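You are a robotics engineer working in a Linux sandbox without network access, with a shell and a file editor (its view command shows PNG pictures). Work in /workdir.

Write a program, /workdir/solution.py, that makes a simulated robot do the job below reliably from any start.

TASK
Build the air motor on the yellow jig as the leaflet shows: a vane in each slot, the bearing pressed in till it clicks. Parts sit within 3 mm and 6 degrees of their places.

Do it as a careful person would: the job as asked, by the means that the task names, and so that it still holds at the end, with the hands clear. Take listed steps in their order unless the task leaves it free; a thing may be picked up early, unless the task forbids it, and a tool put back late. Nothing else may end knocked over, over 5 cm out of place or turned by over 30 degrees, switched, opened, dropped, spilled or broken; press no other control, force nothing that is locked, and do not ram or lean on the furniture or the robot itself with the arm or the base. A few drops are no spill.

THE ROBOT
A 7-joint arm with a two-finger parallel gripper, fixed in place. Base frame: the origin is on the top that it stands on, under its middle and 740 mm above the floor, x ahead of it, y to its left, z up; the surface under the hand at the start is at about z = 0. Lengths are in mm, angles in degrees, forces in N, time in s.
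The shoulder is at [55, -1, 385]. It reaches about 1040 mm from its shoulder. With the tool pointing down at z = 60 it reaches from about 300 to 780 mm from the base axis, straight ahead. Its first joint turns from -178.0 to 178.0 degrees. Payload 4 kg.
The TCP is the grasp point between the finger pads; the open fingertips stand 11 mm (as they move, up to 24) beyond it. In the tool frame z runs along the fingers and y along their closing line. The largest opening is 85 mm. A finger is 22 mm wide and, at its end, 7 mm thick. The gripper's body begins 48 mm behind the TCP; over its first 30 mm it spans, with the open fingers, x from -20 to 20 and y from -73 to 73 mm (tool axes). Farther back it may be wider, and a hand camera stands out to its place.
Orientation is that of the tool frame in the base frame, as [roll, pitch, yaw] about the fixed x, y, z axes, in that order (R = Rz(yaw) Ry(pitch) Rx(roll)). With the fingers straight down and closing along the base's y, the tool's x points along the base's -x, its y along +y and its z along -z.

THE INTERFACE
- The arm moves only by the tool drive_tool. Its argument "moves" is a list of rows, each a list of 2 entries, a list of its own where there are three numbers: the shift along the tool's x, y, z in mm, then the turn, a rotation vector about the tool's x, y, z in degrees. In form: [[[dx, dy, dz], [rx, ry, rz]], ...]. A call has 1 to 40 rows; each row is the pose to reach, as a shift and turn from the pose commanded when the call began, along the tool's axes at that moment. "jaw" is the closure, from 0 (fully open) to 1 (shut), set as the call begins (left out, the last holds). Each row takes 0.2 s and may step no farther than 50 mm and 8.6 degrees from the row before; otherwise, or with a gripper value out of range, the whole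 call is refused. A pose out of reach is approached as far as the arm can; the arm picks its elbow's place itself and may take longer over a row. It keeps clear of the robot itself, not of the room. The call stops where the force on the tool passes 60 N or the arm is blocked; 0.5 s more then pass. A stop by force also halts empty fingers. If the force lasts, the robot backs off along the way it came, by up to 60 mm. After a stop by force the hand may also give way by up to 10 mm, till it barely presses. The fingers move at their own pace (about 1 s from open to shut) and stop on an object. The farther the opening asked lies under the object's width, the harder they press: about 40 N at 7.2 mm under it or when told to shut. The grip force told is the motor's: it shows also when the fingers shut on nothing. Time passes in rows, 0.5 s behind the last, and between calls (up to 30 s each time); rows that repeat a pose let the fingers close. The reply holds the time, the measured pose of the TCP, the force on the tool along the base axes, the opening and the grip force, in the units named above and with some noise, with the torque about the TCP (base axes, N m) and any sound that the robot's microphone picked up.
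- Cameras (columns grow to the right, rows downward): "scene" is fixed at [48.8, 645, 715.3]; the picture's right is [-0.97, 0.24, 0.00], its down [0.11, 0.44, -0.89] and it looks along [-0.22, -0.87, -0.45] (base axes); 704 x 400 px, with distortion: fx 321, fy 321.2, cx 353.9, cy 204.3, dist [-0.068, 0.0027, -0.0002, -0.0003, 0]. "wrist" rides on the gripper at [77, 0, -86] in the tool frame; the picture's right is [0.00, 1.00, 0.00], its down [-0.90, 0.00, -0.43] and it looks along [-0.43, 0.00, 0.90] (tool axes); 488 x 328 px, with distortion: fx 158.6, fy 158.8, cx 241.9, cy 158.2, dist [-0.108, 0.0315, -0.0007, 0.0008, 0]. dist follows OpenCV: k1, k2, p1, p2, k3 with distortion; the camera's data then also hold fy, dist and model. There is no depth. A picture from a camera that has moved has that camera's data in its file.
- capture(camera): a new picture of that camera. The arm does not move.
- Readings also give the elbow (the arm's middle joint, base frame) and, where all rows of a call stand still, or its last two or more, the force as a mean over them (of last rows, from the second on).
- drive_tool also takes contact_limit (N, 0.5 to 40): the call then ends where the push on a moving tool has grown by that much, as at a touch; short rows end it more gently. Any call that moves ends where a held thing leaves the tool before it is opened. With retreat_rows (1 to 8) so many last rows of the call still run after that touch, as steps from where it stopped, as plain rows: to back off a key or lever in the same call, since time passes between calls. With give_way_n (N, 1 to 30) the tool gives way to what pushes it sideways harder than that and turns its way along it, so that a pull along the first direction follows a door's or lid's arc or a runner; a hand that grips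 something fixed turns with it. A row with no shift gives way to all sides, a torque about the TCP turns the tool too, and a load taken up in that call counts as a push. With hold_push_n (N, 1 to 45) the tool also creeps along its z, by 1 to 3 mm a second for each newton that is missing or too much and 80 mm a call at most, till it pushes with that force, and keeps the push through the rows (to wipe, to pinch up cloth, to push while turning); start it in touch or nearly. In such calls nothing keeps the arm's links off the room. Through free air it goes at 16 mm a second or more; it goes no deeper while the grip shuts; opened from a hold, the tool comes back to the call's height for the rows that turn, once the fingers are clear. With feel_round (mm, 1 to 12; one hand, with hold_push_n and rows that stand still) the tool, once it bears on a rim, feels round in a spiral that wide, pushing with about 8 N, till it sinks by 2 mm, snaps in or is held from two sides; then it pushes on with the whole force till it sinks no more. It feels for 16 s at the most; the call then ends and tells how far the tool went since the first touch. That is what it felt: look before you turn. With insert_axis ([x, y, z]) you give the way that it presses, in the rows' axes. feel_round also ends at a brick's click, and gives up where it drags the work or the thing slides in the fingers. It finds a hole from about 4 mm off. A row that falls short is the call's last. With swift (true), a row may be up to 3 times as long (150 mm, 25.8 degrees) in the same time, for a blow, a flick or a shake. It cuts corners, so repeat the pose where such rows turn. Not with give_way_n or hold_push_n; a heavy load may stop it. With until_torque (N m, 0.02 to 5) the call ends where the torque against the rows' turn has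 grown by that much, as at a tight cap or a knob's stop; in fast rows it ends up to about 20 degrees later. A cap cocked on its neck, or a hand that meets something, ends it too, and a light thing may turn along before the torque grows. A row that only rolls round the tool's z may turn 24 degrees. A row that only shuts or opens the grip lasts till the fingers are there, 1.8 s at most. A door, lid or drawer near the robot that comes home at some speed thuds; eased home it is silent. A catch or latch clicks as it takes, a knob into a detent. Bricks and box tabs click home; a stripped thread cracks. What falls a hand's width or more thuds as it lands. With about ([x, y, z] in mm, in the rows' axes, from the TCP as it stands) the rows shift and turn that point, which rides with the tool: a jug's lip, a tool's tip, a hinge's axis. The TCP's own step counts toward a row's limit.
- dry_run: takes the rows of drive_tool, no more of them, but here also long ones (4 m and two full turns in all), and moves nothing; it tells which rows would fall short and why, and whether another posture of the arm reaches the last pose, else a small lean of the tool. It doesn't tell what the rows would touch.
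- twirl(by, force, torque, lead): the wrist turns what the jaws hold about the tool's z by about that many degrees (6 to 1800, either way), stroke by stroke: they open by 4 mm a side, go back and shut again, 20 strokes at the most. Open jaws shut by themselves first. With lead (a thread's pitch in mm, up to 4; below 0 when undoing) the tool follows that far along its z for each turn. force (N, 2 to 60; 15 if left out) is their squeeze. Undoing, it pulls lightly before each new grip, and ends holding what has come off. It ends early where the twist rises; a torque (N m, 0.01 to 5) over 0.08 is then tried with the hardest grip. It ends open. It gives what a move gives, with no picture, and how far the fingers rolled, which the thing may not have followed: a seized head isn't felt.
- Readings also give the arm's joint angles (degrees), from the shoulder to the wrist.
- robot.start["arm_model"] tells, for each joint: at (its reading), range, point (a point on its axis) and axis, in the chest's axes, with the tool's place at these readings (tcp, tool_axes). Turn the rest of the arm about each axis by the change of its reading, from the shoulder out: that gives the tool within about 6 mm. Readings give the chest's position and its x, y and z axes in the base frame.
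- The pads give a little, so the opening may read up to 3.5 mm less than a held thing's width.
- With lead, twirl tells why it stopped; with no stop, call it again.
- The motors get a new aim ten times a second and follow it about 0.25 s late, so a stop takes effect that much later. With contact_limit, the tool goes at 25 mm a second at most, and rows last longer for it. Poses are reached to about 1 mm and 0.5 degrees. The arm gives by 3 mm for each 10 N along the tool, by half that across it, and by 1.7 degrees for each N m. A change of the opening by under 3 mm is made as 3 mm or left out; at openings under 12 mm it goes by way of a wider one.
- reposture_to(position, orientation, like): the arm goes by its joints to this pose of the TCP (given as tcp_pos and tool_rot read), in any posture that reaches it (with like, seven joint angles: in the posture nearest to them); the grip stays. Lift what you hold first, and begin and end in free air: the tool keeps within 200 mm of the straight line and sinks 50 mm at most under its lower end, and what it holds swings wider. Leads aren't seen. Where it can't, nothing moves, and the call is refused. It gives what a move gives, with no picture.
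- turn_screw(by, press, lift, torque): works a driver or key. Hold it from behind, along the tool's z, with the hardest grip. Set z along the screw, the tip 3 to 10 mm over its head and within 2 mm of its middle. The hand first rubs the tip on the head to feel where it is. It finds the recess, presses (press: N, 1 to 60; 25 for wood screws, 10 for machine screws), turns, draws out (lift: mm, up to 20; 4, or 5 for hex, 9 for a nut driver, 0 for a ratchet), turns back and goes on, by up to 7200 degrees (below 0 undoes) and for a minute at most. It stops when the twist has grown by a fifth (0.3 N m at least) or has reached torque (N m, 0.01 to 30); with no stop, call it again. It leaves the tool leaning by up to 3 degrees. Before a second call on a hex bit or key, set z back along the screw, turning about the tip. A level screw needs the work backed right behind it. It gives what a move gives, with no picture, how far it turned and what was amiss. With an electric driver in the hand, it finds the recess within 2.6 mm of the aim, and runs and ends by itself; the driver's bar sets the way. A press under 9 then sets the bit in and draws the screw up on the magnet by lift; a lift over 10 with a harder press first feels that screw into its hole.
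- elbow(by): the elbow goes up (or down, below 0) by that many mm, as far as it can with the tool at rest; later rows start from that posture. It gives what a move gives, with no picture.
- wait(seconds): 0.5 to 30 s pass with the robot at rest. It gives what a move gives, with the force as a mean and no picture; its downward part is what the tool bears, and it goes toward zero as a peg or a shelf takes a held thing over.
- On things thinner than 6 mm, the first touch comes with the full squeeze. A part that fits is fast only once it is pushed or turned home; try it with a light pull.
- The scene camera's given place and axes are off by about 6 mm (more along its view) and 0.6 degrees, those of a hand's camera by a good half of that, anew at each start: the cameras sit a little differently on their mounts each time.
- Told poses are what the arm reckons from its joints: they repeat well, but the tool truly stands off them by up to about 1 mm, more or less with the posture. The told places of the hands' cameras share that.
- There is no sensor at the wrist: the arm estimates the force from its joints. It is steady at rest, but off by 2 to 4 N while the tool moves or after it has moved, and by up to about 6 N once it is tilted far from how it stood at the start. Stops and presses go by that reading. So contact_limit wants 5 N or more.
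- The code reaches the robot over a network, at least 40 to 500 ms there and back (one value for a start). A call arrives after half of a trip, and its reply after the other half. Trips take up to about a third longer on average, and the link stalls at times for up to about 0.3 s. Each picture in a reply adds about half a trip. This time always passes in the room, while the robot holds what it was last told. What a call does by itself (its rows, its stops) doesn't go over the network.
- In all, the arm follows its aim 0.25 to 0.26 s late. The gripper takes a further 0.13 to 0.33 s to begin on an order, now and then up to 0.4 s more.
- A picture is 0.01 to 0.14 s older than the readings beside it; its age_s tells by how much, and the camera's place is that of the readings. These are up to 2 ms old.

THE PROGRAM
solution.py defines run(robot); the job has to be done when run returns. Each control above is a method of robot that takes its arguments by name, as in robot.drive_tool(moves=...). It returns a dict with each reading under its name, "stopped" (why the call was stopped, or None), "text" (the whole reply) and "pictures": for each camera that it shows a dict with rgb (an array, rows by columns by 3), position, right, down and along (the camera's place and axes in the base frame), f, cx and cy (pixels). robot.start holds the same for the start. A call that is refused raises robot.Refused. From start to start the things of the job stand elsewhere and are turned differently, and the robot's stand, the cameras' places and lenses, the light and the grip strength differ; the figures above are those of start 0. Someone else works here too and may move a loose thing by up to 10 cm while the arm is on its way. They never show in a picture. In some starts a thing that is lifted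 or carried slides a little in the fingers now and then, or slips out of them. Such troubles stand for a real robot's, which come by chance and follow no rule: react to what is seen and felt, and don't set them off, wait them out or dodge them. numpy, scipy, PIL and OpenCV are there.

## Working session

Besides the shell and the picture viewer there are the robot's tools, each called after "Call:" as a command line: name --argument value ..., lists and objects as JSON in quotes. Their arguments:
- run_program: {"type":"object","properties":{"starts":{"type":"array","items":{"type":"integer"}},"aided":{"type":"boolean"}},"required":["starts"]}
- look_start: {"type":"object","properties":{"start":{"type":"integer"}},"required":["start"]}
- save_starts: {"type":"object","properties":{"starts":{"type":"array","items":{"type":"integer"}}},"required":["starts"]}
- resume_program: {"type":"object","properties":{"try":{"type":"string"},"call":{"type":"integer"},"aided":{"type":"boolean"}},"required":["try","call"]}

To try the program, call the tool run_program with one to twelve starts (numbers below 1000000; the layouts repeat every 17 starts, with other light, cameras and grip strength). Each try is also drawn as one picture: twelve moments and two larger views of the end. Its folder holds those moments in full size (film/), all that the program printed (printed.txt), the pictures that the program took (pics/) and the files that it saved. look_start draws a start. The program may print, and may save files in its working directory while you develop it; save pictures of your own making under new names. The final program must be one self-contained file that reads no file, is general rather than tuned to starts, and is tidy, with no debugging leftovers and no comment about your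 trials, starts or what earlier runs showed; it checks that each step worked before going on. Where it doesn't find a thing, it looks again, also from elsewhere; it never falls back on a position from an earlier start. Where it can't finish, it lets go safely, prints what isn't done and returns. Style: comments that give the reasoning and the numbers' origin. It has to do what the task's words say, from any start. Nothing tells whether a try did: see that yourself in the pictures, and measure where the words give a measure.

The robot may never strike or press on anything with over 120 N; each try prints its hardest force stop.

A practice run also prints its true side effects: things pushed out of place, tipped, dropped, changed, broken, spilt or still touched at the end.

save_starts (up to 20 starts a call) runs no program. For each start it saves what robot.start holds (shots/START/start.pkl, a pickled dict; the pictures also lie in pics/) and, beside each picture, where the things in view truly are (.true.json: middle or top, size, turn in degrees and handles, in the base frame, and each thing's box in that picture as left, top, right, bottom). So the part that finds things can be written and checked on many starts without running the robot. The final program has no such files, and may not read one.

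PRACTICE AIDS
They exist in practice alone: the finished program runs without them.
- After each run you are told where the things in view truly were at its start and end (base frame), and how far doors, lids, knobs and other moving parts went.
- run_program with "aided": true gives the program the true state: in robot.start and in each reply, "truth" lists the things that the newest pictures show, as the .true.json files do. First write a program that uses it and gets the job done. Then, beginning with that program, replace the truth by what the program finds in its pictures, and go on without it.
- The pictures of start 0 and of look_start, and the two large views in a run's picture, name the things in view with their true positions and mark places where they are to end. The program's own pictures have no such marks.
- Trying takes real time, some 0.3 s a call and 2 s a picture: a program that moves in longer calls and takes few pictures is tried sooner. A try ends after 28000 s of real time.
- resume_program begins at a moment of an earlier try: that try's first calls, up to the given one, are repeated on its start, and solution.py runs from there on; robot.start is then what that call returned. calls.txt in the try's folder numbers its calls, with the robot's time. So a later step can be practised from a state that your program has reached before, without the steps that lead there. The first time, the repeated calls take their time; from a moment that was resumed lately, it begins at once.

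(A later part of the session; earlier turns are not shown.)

```bash
cd /workdir; cat src/20_view.py src/30_jig.py
```

```text
# ---------------------------------------------------------------- pictures

class View:
    """A picture of the hand camera with the tool's pose at that moment."""

    def __init__(self, picture, tcp, opening, mount):
        axes = np.array([picture["right"], picture["down"], picture["along"]], float)
        # The camera's axes are told with more decimals than the tool's angles.
        self.tool = Pose(tcp, Rotation.from_matrix(axes.T @ CAMERA_AXES).as_matrix())
        self.opening = opening
        self.focal = np.array([picture["f"], picture["fy"]], float)
        self.centre = np.array([picture["cx"], picture["cy"]], float)
        self.dist = np.array(picture["dist"], float)
        self.rgb = picture["rgb"].astype(np.float32)
        # The bench fills most of the upper half. Scaling each colour to make it a grey
        # of 100 takes out the exposure and the colour cast.
        bench = np.median(self.rgb[:len(self.rgb) // 2].reshape(-1, 3), axis=0)
        r, g, b = np.moveaxis(self.rgb * (100.0 / np.maximum(bench, 20.0)), -1, 0)
        self.channels = {"r": r, "b": b, "grey": (r + g + b) / 3,
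                         "yellow": np.minimum(r, g) - b, "red": r - g, "warm": r - b}
        self.set_mount(mount)

    def set_mount(self, mount):
        """Takes the mount's error (shift and turn in the tool frame) into account
        and works out which pixels the gripper hides."""
        self.mount = np.array(mount, float)
        self.clear = np.ones(self.rgb.shape[:2], np.uint8)
        self.clear[:3] = self.clear[-3:] = self.clear[:, :3] = self.clear[:, -3:] = 0
        for low, high in hand_boxes(self.opening):
            outline = self.project(self.tool(corners(low, high))).clip(-2000, 2000)
            cv2.fillConvexPoly(self.clear, cv2.convexHull(np.int32(outline.round())), 0)

    def camera(self, mount=None):
        mount = self.mount if mount is None else mount
        twist = Rotation.from_rotvec(mount[3:], degrees=True).as_matrix()
        return self.tool @ Pose(CAMERA_AT + mount[:3], twist @ CAMERA_AXES.T)

    def project(self, points, mount=None):
        camera = self.camera(mount)
        q = (np.asarray(points, float) - camera.p) @ camera.R
        # Points behind the camera are sent far outside the picture.
        depth = np.maximum(q[..., 2], 0.2 * np.hypot(q[..., 0], q[..., 1]) + 1e-6)
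        x, y = q[..., 0] / depth, q[..., 1] / depth
        k1, k2, p1, p2, k3 = self.dist
        r2 = x * x + y * y
        radial = 1 + r2 * (k1 + r2 * (k2 + r2 * k3))
        return np.stack([x * radial + 2 * p1 * x * y + p2 * (r2 + 2 * x * x),
                         y * radial + 2 * p2 * x * y + p1 * (r2 + 2 * y * y)],
                        -1) * self.focal + self.centre

    def on_level(self, pixels, z):
        """The points at height z that these pixels show."""
        matrix = np.array([[self.focal[0], 0, self.centre[0]],
                           [0, self.focal[1], self.centre[1]], [0, 0, 1]])
        flat = cv2.undistortPointsIter(np.asarray(pixels, float).reshape(-1, 1, 2), matrix,
                                       self.dist, None, None, (3, 40, 1e-8)).reshape(-1, 2)
        camera = self.camera()
        rays = np.c_[flat, np.ones(len(flat))] @ camera.R.T
        return camera.p + rays * ((z - camera.p[2]) / np.minimum(rays[:, 2], -1e-3))[:, None]

    def sample(self, channel, pixels, order=1):
        return ndimage.map_coordinates(self.channels[channel], [pixels[..., 1], pixels[..., 0]],
                                       order=order, mode="nearest")

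    def shows(self, pixels):
        return ndimage.map_coordinates(self.clear, [pixels[..., 1], pixels[..., 0]], order=0) > 0

    def values(self, channel, points):
        """The channel at these points of the room; NaN where the picture doesn't show them."""
        pixels = self.project(points)
        return np.where(self.shows(pixels), self.sample(channel, pixels), np.nan)


# An edge of a model: its points, the unit vectors across and along it, the channel it shows
# in, whether that channel rises (1) or falls (-1) across it or does either (0), and a rule
# `seen(points, across, eye)` for which points a camera at `eye` sees (all in the model's frame).
Edge = namedtuple("Edge", "points across along channel sign seen")


def always(points, across, eye):
    return np.ones(len(points), bool)


def facing(points, across, eye):
    """The edge's outside is turned to the camera."""
    return ((eye - points) * across).sum(1) > 0


def turned_away(points, across, eye):
    return ~facing(points, across, eye)


def ring(radius, z, channel, sign, seen=always, centre=(0.0, 0.0)):
    count = int(np.clip(3 * radius, 14, 60))
    across = towards(np.arange(count) * 360.0 / count)
    return Edge(radius * across + [centre[0], centre[1], z], across, np.cross(UP, across),
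                channel, sign, seen)


def line(start, end, across, count, channel, sign, seen=always):
    start, end = np.array(start, float), np.array(end, float)
    along = (end - start) / np.linalg.norm(end - start)
    return Edge(np.linspace(start, end, count), np.tile(np.array(across, float), (count, 1)),
                np.tile(along, (count, 1)), channel, sign, seen)


def edge_in_view(view, edge, pose):
    """An edge's pixels, their unit normals in the picture, and which of them can be seen."""
    pixels = view.project(pose(edge.points))
    along = view.project(pose(edge.points + 0.1 * edge.along)) - pixels
    across = view.project(pose(edge.points + 0.1 * edge.across)) - pixels
    normals = along[:, ::-1] * [1, -1] / (np.linalg.norm(along, axis=1, keepdims=True) + 1e-12)
    normals *= np.where((normals * across).sum(1) < 0, -1, 1)[:, None]
    eye = pose.inverse()(view.camera().p)
    seen = (edge.seen(edge.points, edge.across, eye)
            & view.shows(pixels + 1.5 * normals) & view.shows(pixels - 1.5 * normals))
    return pixels, normals, seen


def edge_strength(view, model, pose, shifts, span=1.0):
    """How well the model's edges show when it is moved by each of the shifts: the mean
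    step over 2 * span pixels. The root keeps a few very strong steps from deciding."""
    total, count = np.zeros(len(shifts)), 0
    for edge in model:
        _, normals, seen = edge_in_view(view, edge, pose)
        pixels = view.project(pose(edge.points[seen])[None] + shifts[:, None])
        step = (view.sample(edge.channel, pixels + span * normals[seen])
                - view.sample(edge.channel, pixels - span * normals[seen]))
        step = step * edge.sign if edge.sign else np.abs(step)
        total += (np.sign(step) * np.sqrt(np.abs(step)) * view.shows(pixels)).sum(1)
        count += seen.sum()
    return total / max(count, 0.3 * sum(len(edge.points) for edge in model))


def scan(views, model, poses, reach, step, span=1.0):
    """The best of these poses, each tried at level shifts of up to `reach`, and its strength."""
    offsets = np.arange(-reach, reach + step / 2, step)
    shifts = np.array([[x, y, 0.0] for x in offsets for y in offsets])
    best, best_strength = None, -np.inf
    for pose in poses:
        strength = np.mean([edge_strength(view, model, pose, shifts, span) for view in views], 0)
        if strength.max() > best_strength:
            best, best_strength = pose.shifted(shifts[strength.argmax()]), strength.max()
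    return best, float(best_strength)


def find_edges(view, model, pose, width):
    """Looks for the steepest step within `width` pixels across each visible edge point.
    Gives the model points that found one, its place and normal, and how many were tried."""
    offsets = np.arange(-width - 0.5, width + 0.51, 0.25)
    found, tried = [], 0
    for edge in model:
        pixels, normals, seen = edge_in_view(view, edge, pose)
        points, pixels, normals = edge.points[seen], pixels[seen], normals[seen]
        tried += len(points)
        profile = view.sample(edge.channel, pixels[:, None] + offsets[:, None] * normals[:, None])
        slope = profile[:, 4:] - profile[:, :-4]       # over one pixel
        slope = slope * edge.sign if edge.sign else np.abs(slope)
        peak = slope.argmax(1)
        top = slope.max(1, keepdims=True)
        # The middle of the peak's upper half is steadier than its very top.
        near = np.abs(np.arange(slope.shape[1]) - peak[:, None]) <= 4
        weight = np.maximum(slope - 0.6 * top, 0) * near + 1e-9
        offset = (weight * offsets[2:-2]).sum(1) / weight.sum(1)
        good = (peak > 0) & (peak < slope.shape[1] - 1) & (top[:, 0] > 4.0)    # above the grain
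        found.append(np.c_[points, pixels + offset[:, None] * normals, normals][good])
    found = np.vstack(found)
    return found[:, :3], found[:, 3:5], found[:, 5:], tried


def solve(misses, start, prior, spread):
    """Robust Gauss-Newton: makes misses(x), in pixels, small while x stays within about
    `spread` of `prior`. Edges are found to about 0.3 pixel; larger misses count less."""
    x, spread = np.array(start, float), np.array(spread, float)
    for _ in range(6):
        miss = misses(x)
        slopes = np.stack([(misses(x + 0.01 * unit) - miss) / 0.01 for unit in np.eye(len(x))], 1)
        weight = 1 / (0.4 ** 2 + miss ** 2)
        x -= np.linalg.solve((slopes.T * weight) @ slopes + np.diag(spread ** -2.0),
                             (slopes.T * weight) @ miss + (x - prior) / spread ** 2)
    return x


def fit(views, model, pose_of, spread, widths=(2.5, 1.5, 1.2)):
    """Fits pose_of(x), from x = 0, to the views' edges. Gives the pose and the share of
    the visible edge points that have a step within 0.7 pixel of them."""
    x = prior = np.zeros(len(spread))
    for width in widths:
        found = [find_edges(view, model, pose_of(x), width) for view in views]

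        def misses(y):
            pose = pose_of(y)
            return np.concatenate([((view.project(pose(points)) - pixels) * normals).sum(1)
                                   for view, (points, pixels, normals, _) in zip(views, found)])
        x = solve(misses, x, prior, spread)
    tried = max(sum(f[3] for f in found), 0.2 * len(views) * sum(len(e.points) for e in model))
    return pose_of(x), float((np.abs(misses(x)) < 0.7).sum() / tried)


def fit_standing(views, model, pose, rise=0.01, spin=10.0, widths=(2.5, 1.5, 1.2)):
    """Fits the place and yaw of a thing that keeps its lean; `rise` and `spin` are how far
    its height and its yaw may be off."""
    return fit(views, model, lambda x: Pose(pose.p + x[:3], turn("z", x[3]) @ pose.R),
               (5.0, 5.0, rise, spin), widths)


# ---------------------------------------------------------------- the jig

def jig_model():
    """The jig's edges, at the places where close pictures from all sides put them."""
    def beside_cup(points, across, eye):
        seen = turned_away(points, across, eye)
        for z in (20.0, 33.0, JIG_RIM_TOP):
            sight = points + (eye - points) * (z - points[:, 2:]) / (eye[2] - points[:, 2:])
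            seen &= np.hypot(sight[:, 0], sight[:, 1]) > JIG_RIM_R + 3
        return seen

    def against_bench(points, across, eye):
        behind = points + (points - eye) * (points[:, 2:] - JIG_BASE_TOP) / (eye[2] - points[:, 2:])
        return turned_away(points, across, eye) & (np.abs(behind[:, :2]) > np.add(JIG_HALF, 3)).any(1)

    a, b = JIG_HALF
    z = JIG_BASE_TOP - 2.0      # the paint ends under a 2 mm bevel
    model = []
    for channel in ("yellow", "r"):
        for s in (-1, 1):
            model.append(line((s * a, -0.9 * b, z), (s * a, 0.9 * b, z), (s, 0, 0), 12, channel, -1, beside_cup))
            model.append(line((-0.9 * a, s * b, z), (0.9 * a, s * b, z), (0, s, 0), 18, channel, -1, beside_cup))
    return model + [ring(32.9, JIG_RIM_TOP, "r", -1, against_bench),
                    ring(27.6, JIG_RIM_TOP - 1.3, "yellow", 1, facing),
                    ring(26.7, JIG_FLOOR + 1.2, "b", -1, turned_away),
                    ring(6.8, JIG_FLOOR - 0.3, "b", 1)]


JIG = jig_model()


def blobs(mask, least):
    """The pixels (column, row) of each connected patch with at least so many of them."""
    labels, count = ndimage.label(mask, np.ones((3, 3)))
    patches = [np.argwhere(labels[box] == k + 1)[:, ::-1] + [box[1].start, box[0].start]
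               for k, box in enumerate(ndimage.find_objects(labels, count))]
    return [patch for patch in patches if len(patch) >= least]


def spot_jig(view):
    """The jig's rough pose (its yaw only up to a half turn) and how well it shows.
    The leaflet's drawings of it lose, as they are darker than the paper around them."""
    best = None, 0.0
    yellow = (view.channels["yellow"] > 0.4 * view.channels["r"]) & (view.channels["r"] > 90)
    for patch in blobs(yellow & (view.clear > 0), 60):
        points = view.on_level(patch, 20.0)
        middle = points.mean(0)
        if not 40 < np.ptp(points[:, :2], axis=0).max() < 260 or apart(middle, (0, 0)) > 900:
            continue
        poses = [standing(middle[0], middle[1], 0.0, yaw) for yaw in range(0, 180, 10)]
        pose, _ = scan([view], JIG, poses, 30.0, 5.0, span=2.0)
        poses = [standing(*pose.p, pose.yaw + d) for d in (-6, -3, 0, 3, 6)]
        best = max(best, scan([view], JIG, poses, 6.0, 1.5, span=1.5), key=lambda found: found[1])
    return best


def calibrate(views, jig):
    """Solves for the jig's pose and the camera mount's error together, from views that
    look at the jig from several sides. Gives both and the share of edge points that fit."""
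    def pose_of(x):
        return standing(jig.p[0] + x[6], jig.p[1] + x[7], 0.0, jig.yaw + x[8])

    # Until the mount is known, each view needs its own fit to pick the right edges.
    poses = []
    for view in views:
        rough = [standing(jig.p[0], jig.p[1], z, jig.yaw) for z in (-8, -4, 0, 4, 8)]
        poses.append(fit_standing([view], JIG, scan([view], JIG, rough, 18.0, 1.5, 1.5)[0], rise=8.0)[0])
    x = np.r_[views[0].mount, 0.0, 0.0, 0.0]
    for width in (2.0, 1.5, 1.2):
        found = [find_edges(view, JIG, pose, width) for view, pose in zip(views, poses)]

        def misses(y):
            pose = pose_of(y)
            return np.concatenate([((view.project(pose(points), y[:6]) - pixels) * normals).sum(1)
                                   for view, (points, pixels, normals, _) in zip(views, found)])
        for _ in range(2):
            x = solve(misses, x, np.zeros(9), (6, 6, 6, 0.4, 0.4, 0.4, 30, 30, 10))
        for view in views:
            view.set_mount(x[:6])
        poses = [pose_of(x)] * len(views)
    return pose_of(x), x[:6], float((np.abs(misses(x)) < 0.7).sum() / sum(f[3] for f in found))


def label_to_front(views, jig):
    """Settles the jig's half turn by its white label, which lies on the pin's side."""
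    label = np.array([[x, y, JIG_BASE_TOP] for x in range(-18, 19, 3) for y in (-39.0, -36.5)])
    whiteness = []
    for half_turn in (0.0, 180.0):
        pose = standing(*jig.p, jig.yaw + half_turn)
        values = [view.values("b", pose(label)) for view in views
                  if pose.inverse()(view.camera().p)[1] < -25.0]     # else the cup hides it
        whiteness.append(np.nanmean(values) if values else np.nan)
    return standing(*jig.p, jig.yaw + 180.0 * int(whiteness[1] > whiteness[0]))
```

```bash
cd /workdir; cat dev/dv.py dev/lib0.py dev/lib1.py dev/mont.py; cat solution.py | tail -60
```

```text
import glob,pickle,json,time,sys,os
exec(''.join(open(f).read() for f in sorted(glob.glob('/workdir/src/[1-8]*.py'))))
np.set_printoptions(suppress=True,linewidth=200)
def old(d,n,mount=np.zeros(6)):
    o=pickle.load(open(f'{d}/snap_{n}.pkl','rb')); return View(o['pictures']['wrist'],o['arm']['tcp_pos'],o['arm']['gripper_width'],mount)
def startview(s):
    o=pickle.load(open(f'shots/{s}/start.pkl','rb')); return View(o['pictures']['wrist'],o['tcp_pos'],o['gripper_width'],np.zeros(6))
def show(ims,cols,name='dev/m.png'):
    L=[np.clip(i,0,255).astype(np.uint8) for i in ims]
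    H=max(i.shape[0] for i in L); W=max(i.shape[1] for i in L)
    L=[np.pad(i,((0,H-i.shape[0]),(0,W-i.shape[1]),(0,0))) for i in L]
    while len(L)%cols: L.append(np.zeros_like(L[0]))
    cv2.imwrite(name,np.vstack([np.hstack(L[i:i+cols]) for i in range(0,len(L),cols)])[:,:,::-1])
def crop(v,c,half,sc,marks=(),text='',gamma=1.):
    c=np.int32(np.round(c)); M=np.array([[sc,0,sc*(half-c[0])],[0,sc,sc*(half-c[1])]],float)
    im=cv2.warpAffine(v.rgb,M,(int(2*half*sc),)*2,flags=cv2.INTER_CUBIC); im=(255*(im.clip(0,255)/255)**gamma).astype(np.uint8)
    for uv in marks:
        for q in uv: cv2.circle(im,tuple(np.int32(np.round((q-c+half)*sc*16))),12,(0,255,0),-1,cv2.LINE_AA,4)
    cv2.putText(im,str(text),(4,16),0,.5,(255,255,0),1,cv2.LINE_AA); return im
def marks(v,model,pose):
    out=[]
    for e in model:
        p,n,s=edge_in_view(v,e,pose); out.append(p[s])
    return out
def ortho(v,pose,half,res):
    g=np.arange(-half,half+1e-6,res); X,Y=np.meshgrid(g,-g)
    uv=v.project(pose(np.stack([X,Y,0*X],-1))).astype(np.float32); return cv2.remap(v.rgb,uv[...,0],uv[...,1],cv2.INTER_CUBIC)
import numpy as np, cv2, pickle, json
from scipy.spatial.transform import Rotation as Rot
def rpy(r): return Rot.from_euler('xyz', r, degrees=True).as_matrix()
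def Rz(a): return Rot.from_euler('z', a, degrees=True).as_matrix()
def Ry(a): return Rot.from_euler('y', a, degrees=True).as_matrix()
def Rx(a): return Rot.from_euler('x', a, degrees=True).as_matrix()
DOWN = np.diag([-1., 1., -1.])
def down(h): return Rz(h) @ DOWN   # camera looks toward heading h
CAMP = np.array([77., 0, -86]); CAMR = np.array([[0,1.,0],[-.9023,0,-.431],[-.431,0,.9023]])
class A:
    def __init__(s, robot):
        s.r = robot; s.take(robot.start); s.n = 0; s.log=[]
    def take(s, o):
        s.o = o; s.p = np.array(o['tcp_pos'], float); s.R = rpy(o['tool_rot']); return o
    def rows(s, p, R, step=40, turn=8):
        d = s.R.T @ (np.array(p, float) - s.p); w = Rot.from_matrix(s.R.T @ R).as_rotvec(degrees=True)
        n = max(1, int(np.ceil(max(np.linalg.norm(d)/step, np.linalg.norm(w)/turn))))
        return [[list(map(float,d*k/n)), list(map(float,w*k/n))] for k in range(1, n+1)]
    def go(s, p, R=None, step=40, **kw):
        R = s.R if R is None else R
        rows = s.rows(p, R, step)
        while len(rows) > 40:
            s.take(s.r.drive_tool(moves=rows[:40], **kw)); rows = s.rows(p, R, step)
        o = s.take(s.r.drive_tool(moves=rows, **kw))
        print('go', np.round(p,1), '->', o['tcp_pos'], o['tool_rot'], o['wrist_force'], o['gripper_width'], o['stopped'], list(o.get('pictures',{})))
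        return o
    def jaw(s, j, n=1):
        o = s.take(s.r.drive_tool(moves=[[[0,0,0],[0,0,0]]]*n, jaw=j)); print('jaw', j, o['gripper_width'], o['grasp_force'], o['clock']); return o
    def snap(s, name, cam='wrist'):
        o = s.r.capture(camera=cam)
        pickle.dump(o, open(f'snap_{name}.pkl','wb')); return o
    def campose(s, cpos, look, heading):
        look = np.array(look,float); look/=np.linalg.norm(look)
        right = np.cross(look, [np.cos(np.radians(heading)), np.sin(np.radians(heading)), 0]) if abs(look[2])>.9 else np.cross([0,0,1.],look)
        right/=np.linalg.norm(right); dn = np.cross(look,right)
        C = np.array([right,dn,look]); R = C.T @ CAMR
        u,_,v=np.linalg.svd(R); R=u@v
        return np.array(cpos)-R@CAMP, R
class B(A):
    """tracks the commanded pose"""
    def __init__(s, robot):
        super().__init__(robot); s.cp=s.p.copy(); s.cR=s.R.copy(); s.V={}
    def crows(s,p,R,step=40,turn=8):
        d = s.cR.T @ (np.array(p, float) - s.cp); w = Rot.from_matrix(s.cR.T @ R).as_rotvec(degrees=True)
        n = max(1, int(np.ceil(max(np.linalg.norm(d)/step, np.linalg.norm(w)/turn))))
        return [[list(map(float,d*k/n)), list(map(float,w*k/n))] for k in range(1, n+1)]
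    def cgo(s,p,R=None,step=40,hold=0,v=True,**kw):
        R=s.cR if R is None else R
        rows=s.crows(p,R,step); rows+= [rows[-1]]*hold
        o=s.take(s.r.drive_tool(moves=rows,**kw)); s.cp=np.array(p,float); s.cR=R
        if v: print('cgo',np.round(p,1),'err',np.round(s.p-s.cp,2),np.round(Rot.from_matrix(s.R@s.cR.T).as_rotvec(degrees=True),2),o['wrist_force'],o['gripper_width'],o['grasp_force'],o['joint angles'],o['clock'],o['stopped'])
        return o
    def rep(s,p,h):
        az=np.degrees(np.arctan2(p[1],p[0])); j7=(h-az-180+180)%360-180
        R=down(h)
        o=s.take(s.r.reposture_to(position=list(map(float,p)),orientation=list(map(float,Rot.from_matrix(R).as_euler('xyz',degrees=True))),like=[float(az),30,0,90,0,65,float(j7)]))
        s.cp=np.array(p,float); s.cR=R; print('rep',o['text']); return o
    def snap(s,name):
        o=s.r.capture(camera='wrist'); o['arm']={k:v for k,v in s.o.items() if k!='pictures'}
        pickle.dump(o, open(f'snap_{name}.pkl','wb')); return o
import sys,pickle,cv2,numpy as np
# usage: mont.py dir scale cols crop(x0,y0,x1,y1 or -) names...
d,sc,cols,crop=sys.argv[1],float(sys.argv[2]),int(sys.argv[3]),sys.argv[4]
L=[]
for n in sys.argv[5:]:
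    if n.isdigit(): im=cv2.imread(f'{d}/pics/{int(n):03d}_wrist.png')
    else:
        o=pickle.load(open(f'{d}/snap_{n}.pkl','rb')); im=list(o['pictures'].values())[0]['rgb'][:,:,::-1]
    if crop!='-':
        x0,y0,x1,y1=map(int,crop.split(',')); im=im[y0:y1,x0:x1]
    im=cv2.resize(im,None,fx=sc,fy=sc,interpolation=cv2.INTER_CUBIC); cv2.putText(im,n,(5,22),0,.7,(0,255,255),2); L.append(im)
while len(L)%cols: L.append(np.zeros_like(L[0]))
cv2.imwrite('dev/m.png',np.vstack([np.hstack(L[i:i+cols]) for i in range(0,len(L),cols)]))
        C = np.array([right,dn,look]); R = C.T @ CAMR
        u,_,v=np.linalg.svd(R); R=u@v
        return np.array(cpos)-R@CAMP, R
class B(A):
    """tracks the commanded pose"""
    def __init__(s, robot):
        super().__init__(robot); s.cp=s.p.copy(); s.cR=s.R.copy(); s.V={}
    def crows(s,p,R,step=40,turn=8):
        d = s.cR.T @ (np.array(p, float) - s.cp); w = Rot.from_matrix(s.cR.T @ R).as_rotvec(degrees=True)
        n = max(1, int(np.ceil(max(np.linalg.norm(d)/step, np.linalg.norm(w)/turn))))
        return [[list(map(float,d*k/n)), list(map(float,w*k/n))] for k in range(1, n+1)]
    def cgo(s,p,R=None,step=40,hold=0,v=True,**kw):
        R=s.cR if R is None else R
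        rows=s.crows(p,R,step); rows+= [rows[-1]]*hold
        o=s.take(s.r.drive_tool(moves=rows,**kw)); s.cp=np.array(p,float); s.cR=R
        if v: print('cgo',np.round(p,1),'err',np.round(s.p-s.cp,2),np.round(Rot.from_matrix(s.R@s.cR.T).as_rotvec(degrees=True),2),o['wrist_force'],o['gripper_width'],o['grasp_force'],o['joint angles'],o['clock'],o['stopped'])
        return o
    def rep(s,p,h):
        az=np.degrees(np.arctan2(p[1],p[0])); j7=(h-az-180+180)%360-180
        R=down(h)
        o=s.take(s.r.reposture_to(position=list(map(float,p)),orientation=list(map(float,Rot.from_matrix(R).as_euler('xyz',degrees=True))),like=[float(az),30,0,90,0,65,float(j7)]))
        s.cp=np.array(p,float); s.cR=R; print('rep',o['text']); return o
    def snap(s,name):
        o=s.r.capture(camera='wrist'); o['arm']={k:v for k,v in s.o.items() if k!='pictures'}
        pickle.dump(o, open(f'snap_{name}.pkl','wb')); return o
def U(h): return np.array([np.cos(np.radians(h)),np.sin(np.radians(h)),0])
def hand(h,t=0): return Rz(h)@Ry(t)@DOWN
def run(robot):
    a = B(robot)
    J=np.array([452.5,-183.8,0.])
    a.cgo(J+[0,0,260],down(-100),v=False)
    a.cgo(J+[0,0,130],down(135),v=False)
    def touch(name,xy,z0,z1,jaw,step=1.0,verbose=False):
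        a.cgo([a.cp[0],a.cp[1],135],v=False); a.cgo([xy[0],xy[1],135],jaw=jaw,v=False); a.cgo([xy[0],xy[1],z0],hold=2,v=False)
        f0=a.o['wrist_force']
        o=a.cgo([xy[0],xy[1],z1],step=step,contact_limit=6,v=False)
        print(name,'f0',f0,o['tcp_pos'],o['wrist_force'],o['gripper_width'],o['stopped'])
        if verbose: print(o['text'])
        a.cp=a.p.copy()
        o=a.cgo(a.cp,hold=2,v=False); print('   still',o['tcp_pos'],o['wrist_force'],o.get('mean force'))
        if verbose:
            for k in range(3):
                o=a.cgo(a.cp-[0,0,1],hold=2,v=False); print('   deeper',np.round(a.cp,1),o['tcp_pos'],o.get('mean force'))
        o=a.cgo(a.cp+[0,0,15],hold=2,v=False); print('   up',np.round(a.cp,1),o['tcp_pos'],o.get('mean force'))
    T=(540,-110)
    touch('table open',T,25,0,0,verbose=True)
    touch('table 54',T,30,0,1-54/85)
    touch('table 26',T,30,0,1-26/85)
    touch('table 10',T,30,0,1-10/85)
    touch('table shut',T,30,0,1,verbose=True)
    touch('table shut step3',T,30,0,1,step=3)
    touch('base',J+U(-45)*52+U(45)*27,40,15,1)
    touch('plate',J+U(45)*10,75,50,1)
    touch('rim',J+U(45)*32,78,55,1)
    touch('pin',J-U(45)*23+U(-45)*0+U(45)*3.5,122,100,1)
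    a.cgo(J+[0,0,130],jaw=0)
    for i,(h,t,off,z) in enumerate([(135,30,0,125),(135,-20,0,130),(225,30,0,125),(225,-20,-20,130),(315,30,0,125),(45,30,0,125),(45,45,20,125),(135,0,60,115),(225,0,0,115),(315,0,-20,115),(45,0,0,115),(135,0,0,200)]):
        if abs(h-getattr(a,'h',135))>100: a.cgo(J+[0,0,135],hand((h+a.h)/2),v=False)
        a.h=h
        a.cgo(J+U(h)*off+[0,0,z],hand(h,t),hold=1); a.snap(f't{i}')
```

View /workdir/dev/ov_w.png

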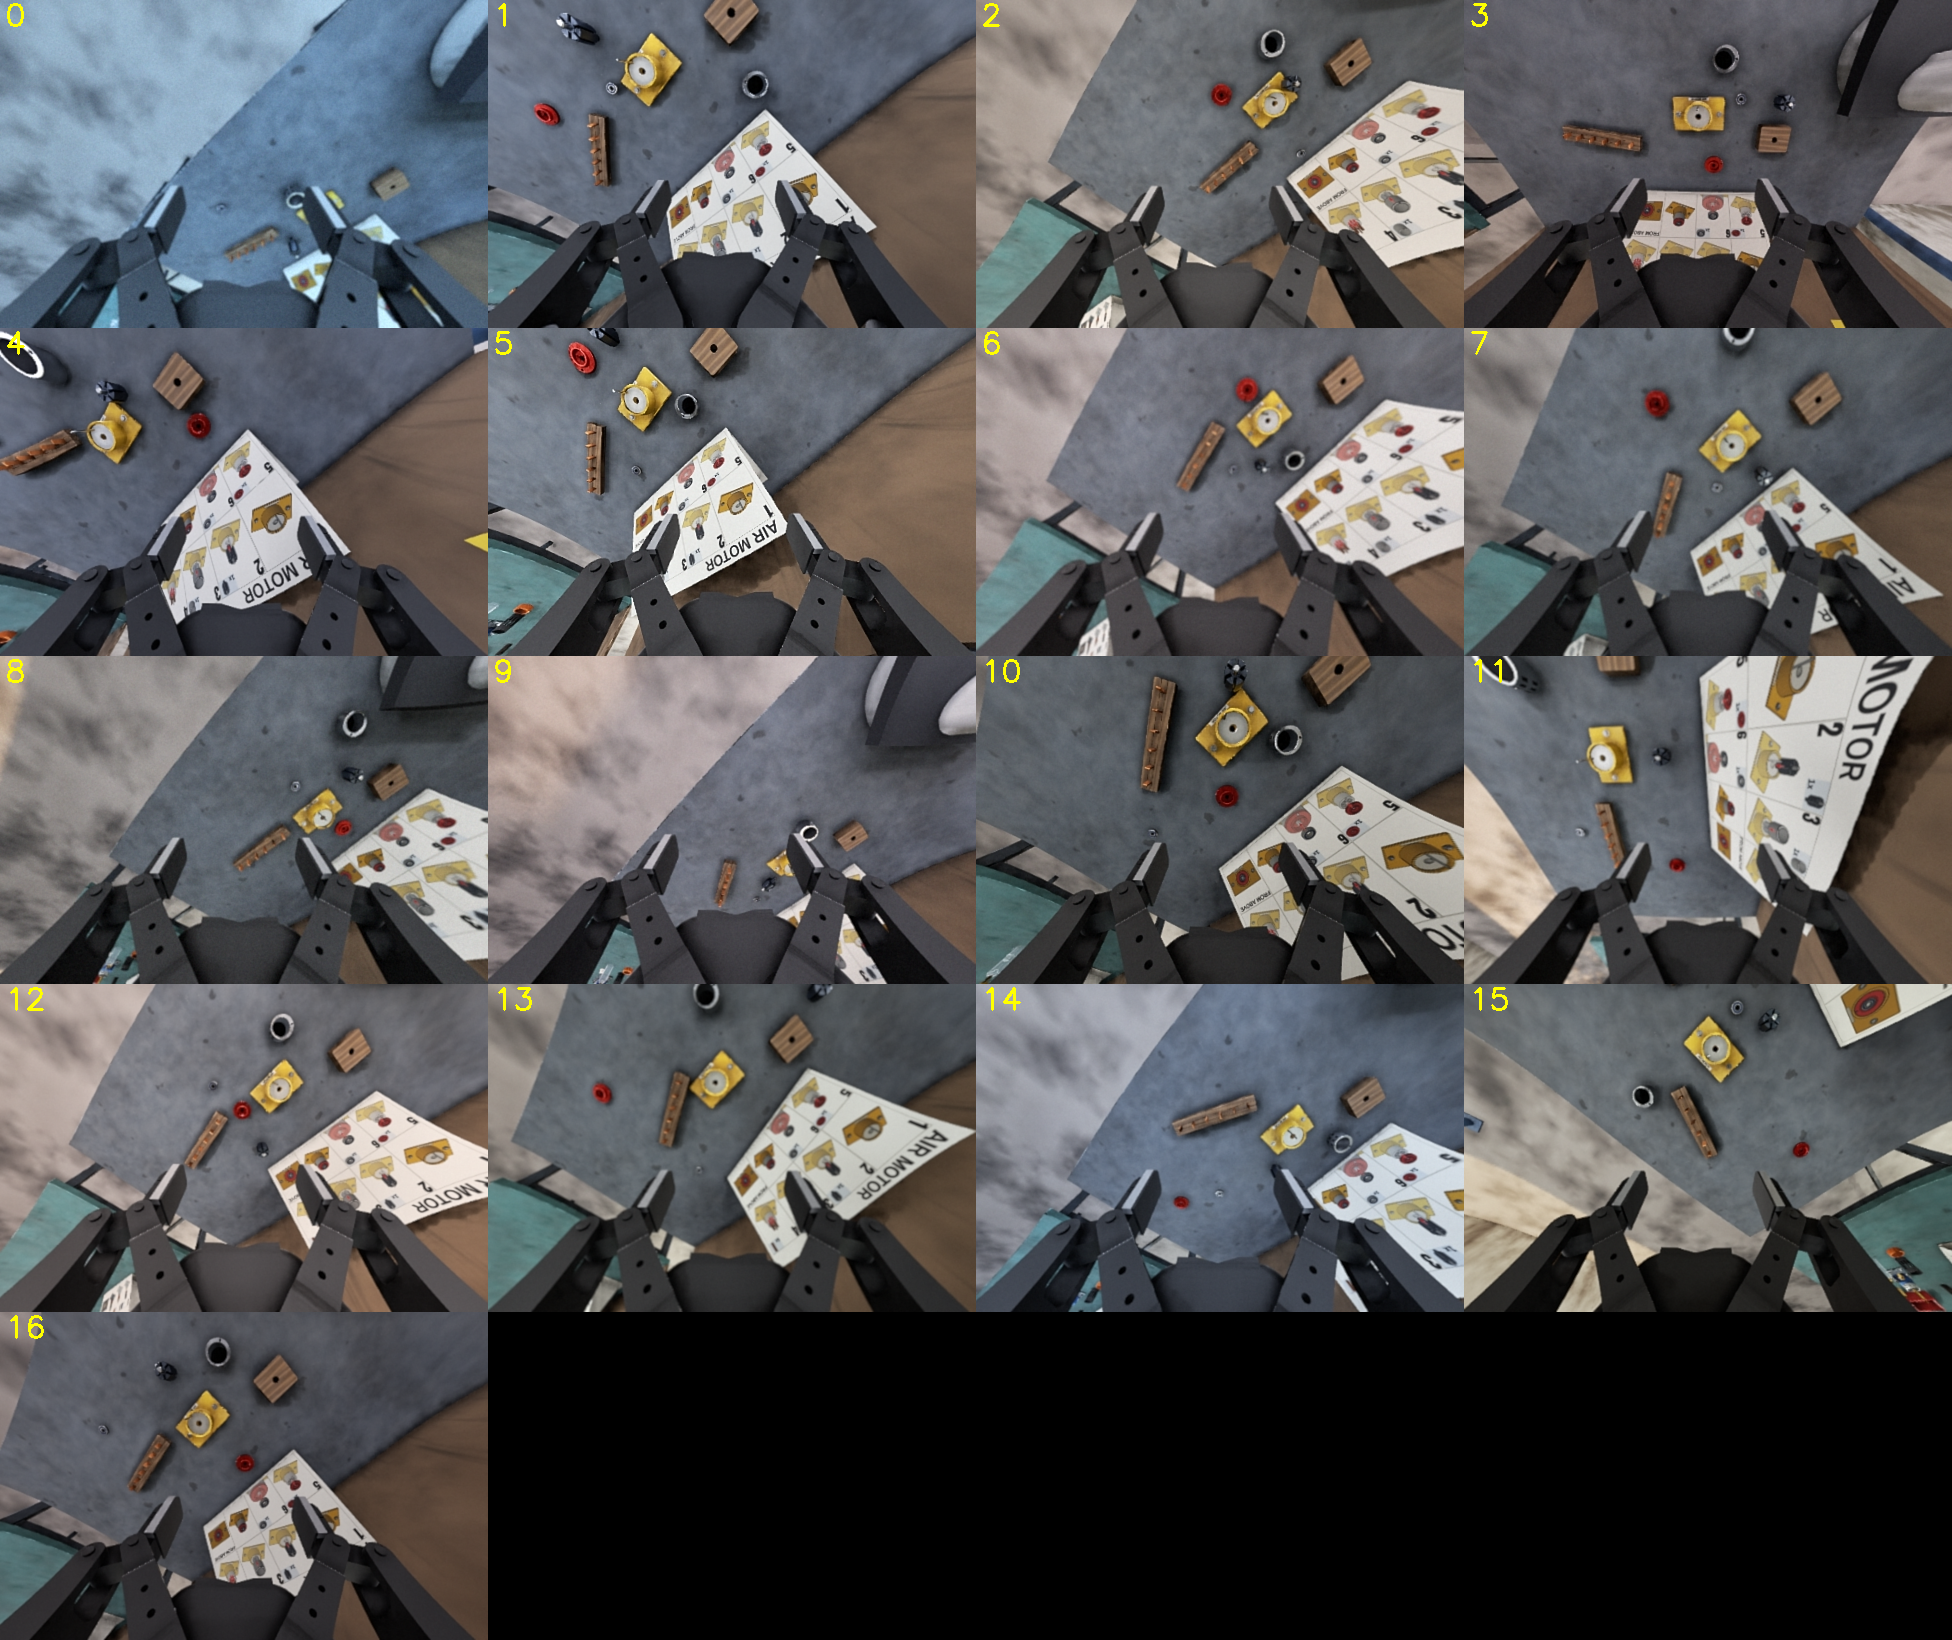

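```bash
cd /workdir; ls runs/003_start1 runs/005_start1 | head -120; cat shots/1/pics/*wrist.true.json | head -80; ls shots/1/pics
```

```text
runs/003_start1:
calls.txt
film
film.png
pics
printed.txt
snap_B0.pkl
snap_C0.pkl
snap_E0.pkl
snap_J0.pkl
snap_J1.pkl
snap_J2.pkl
snap_J3.pkl
snap_K0.pkl
snap_L0.pkl
snap_L1.pkl
snap_L2.pkl
snap_L3.pkl
snap_L4.pkl
snap_L5.pkl
snap_L6.pkl
snap_L7.pkl
snap_R0.pkl
snap_R1.pkl
snap_V0.pkl
snap_V1.pkl
solution.py

runs/005_start1:
calls.txt
film
film.png
pics
printed.txt
snap_B0.pkl
snap_B1.pkl
snap_B2.pkl
snap_B3.pkl
snap_C0.pkl
snap_C1.pkl
snap_C2.pkl
snap_C3.pkl
snap_C4.pkl
snap_C5.pkl
snap_E0.pkl
snap_E1.pkl
snap_E2.pkl
snap_E3.pkl
snap_E4.pkl
snap_E5.pkl
snap_G0.pkl
snap_G100.pkl
snap_G30.pkl
snap_G50.pkl
snap_G70.pkl
snap_G85.pkl
snap_G90.pkl
snap_G95.pkl
snap_R0.pkl
snap_R1.pkl
snap_R2.pkl
snap_R3.pkl
snap_R4.pkl
snap_R5.pkl
snap_V0.pkl
snap_V1.pkl
snap_V2.pkl
snap_V3.pkl
snap_V4.pkl
snap_V5.pkl
solution.py
{"time_s": 0.0, "things": [{"name": "slotted rotor", "centre": [381.0, -291.0, 38.0], "size": [36.0, 36.0, 76.0], "yaw": -26.0, "tilt": 0, "foot_top_z": [0.0, 76.0], "box": [68, 12, 112, 45]}, {"name": "motor cylinder", "centre": [483.0, 52.0, 19.0], "size": [54.0, 54.0, 38.0], "yaw": -14.0, "tilt": 0, "foot_top_z": [0.0, 38.0], "box": [254, 70, 281, 99]}, {"name": "fibre vane", "centre": [565.0, -343.0, 25.0], "size": [10.0, 3.0, 38.0], "yaw": 73.0, "tilt": 0, "foot_top_z": [6.0, 44.0], "box": [99, 122, 111, 127]}, {"name": "fibre vane", "centre": [599.0, -354.0, 25.0], "size": [10.0, 3.0, 38.0], "yaw": 73.0, "tilt": 0, "foot_top_z": [6.0, 44.0], "box": [100, 135, 111, 141]}, {"name": "fibre vane", "centre": [634.0, -364.0, 25.0], "size": [10.0, 3.0, 38.0], "yaw": 73.0, "tilt": 0, "foot_top_z": [6.0, 44.0], "box": [102, 148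, 113, 153]}, {"name": "fibre vane", "centre": [668.0, -374.0, 25.0], "size": [10.0, 3.0, 38.0], "yaw": 73.0, "tilt": 0, "foot_top_z": [6.0, 44.0], "box": [103, 159, 114, 165]}, {"name": "fibre vane", "centre": [703.0, -384.0, 25.0], "size": [10.0, 3.0, 38.0], "yaw": 73.0, "tilt": 0, "foot_top_z": [6.0, 44.0], "box": [104, 169, 115, 176]}, {"name": "fibre vane", "centre": [737.0, -395.0, 25.0], "size": [10.0, 3.0, 38.0], "yaw": 73.0, "tilt": 0, "foot_top_z": [6.0, 44.0], "box": [106, 179, 116, 186]}, {"name": "end plate", "centre": [542.0, -484.0, 8.0], "size": [54.0, 54.0, 15.0], "yaw": 125.0, "tilt": 0, "foot_top_z": [0.0, 15.0], "box": [46, 104, 73, 125]}, {"name": "rotor bearing", "centre": [483.0, -285.0, 4.0], "size": [26.0, 26.0, 8.0], "yaw": -175.0, "tilt": 0, "foot_top_z": [0.0, 8.0], "box": [118, 82, 131, 94]}, {"name": "leaflet", "centre": [755.0, 3.0, 133.0], "size": [420.0, 193.0, 265.0], "yaw": -45.0, "tilt": 0, "foot_top_z": [0.0, 265.0], "box": [178, 110, 390, 266]}, {"name": "rotor block", "centre": [354.0, 0.0, 15.0], "size": [80.0, 70.0, 29.0], "yaw": -45.0, "tilt": 0, "foot_top_z": [0.0, 29.0], "box": [215, -16, 271, 46]}]}000_scene.json
000_scene.png
000_scene.true.json
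000_wrist.json
000_wrist.png
000_wrist.true.json
```

```bash
cd /workdir; python3 dev/mont.py runs/005_start1 1 4 - R0 R1 R2 R4 V0 V1 V2 V4 C0 C2 E0 E2 B0 B2 G50 G90
```

```text
(no output)
```

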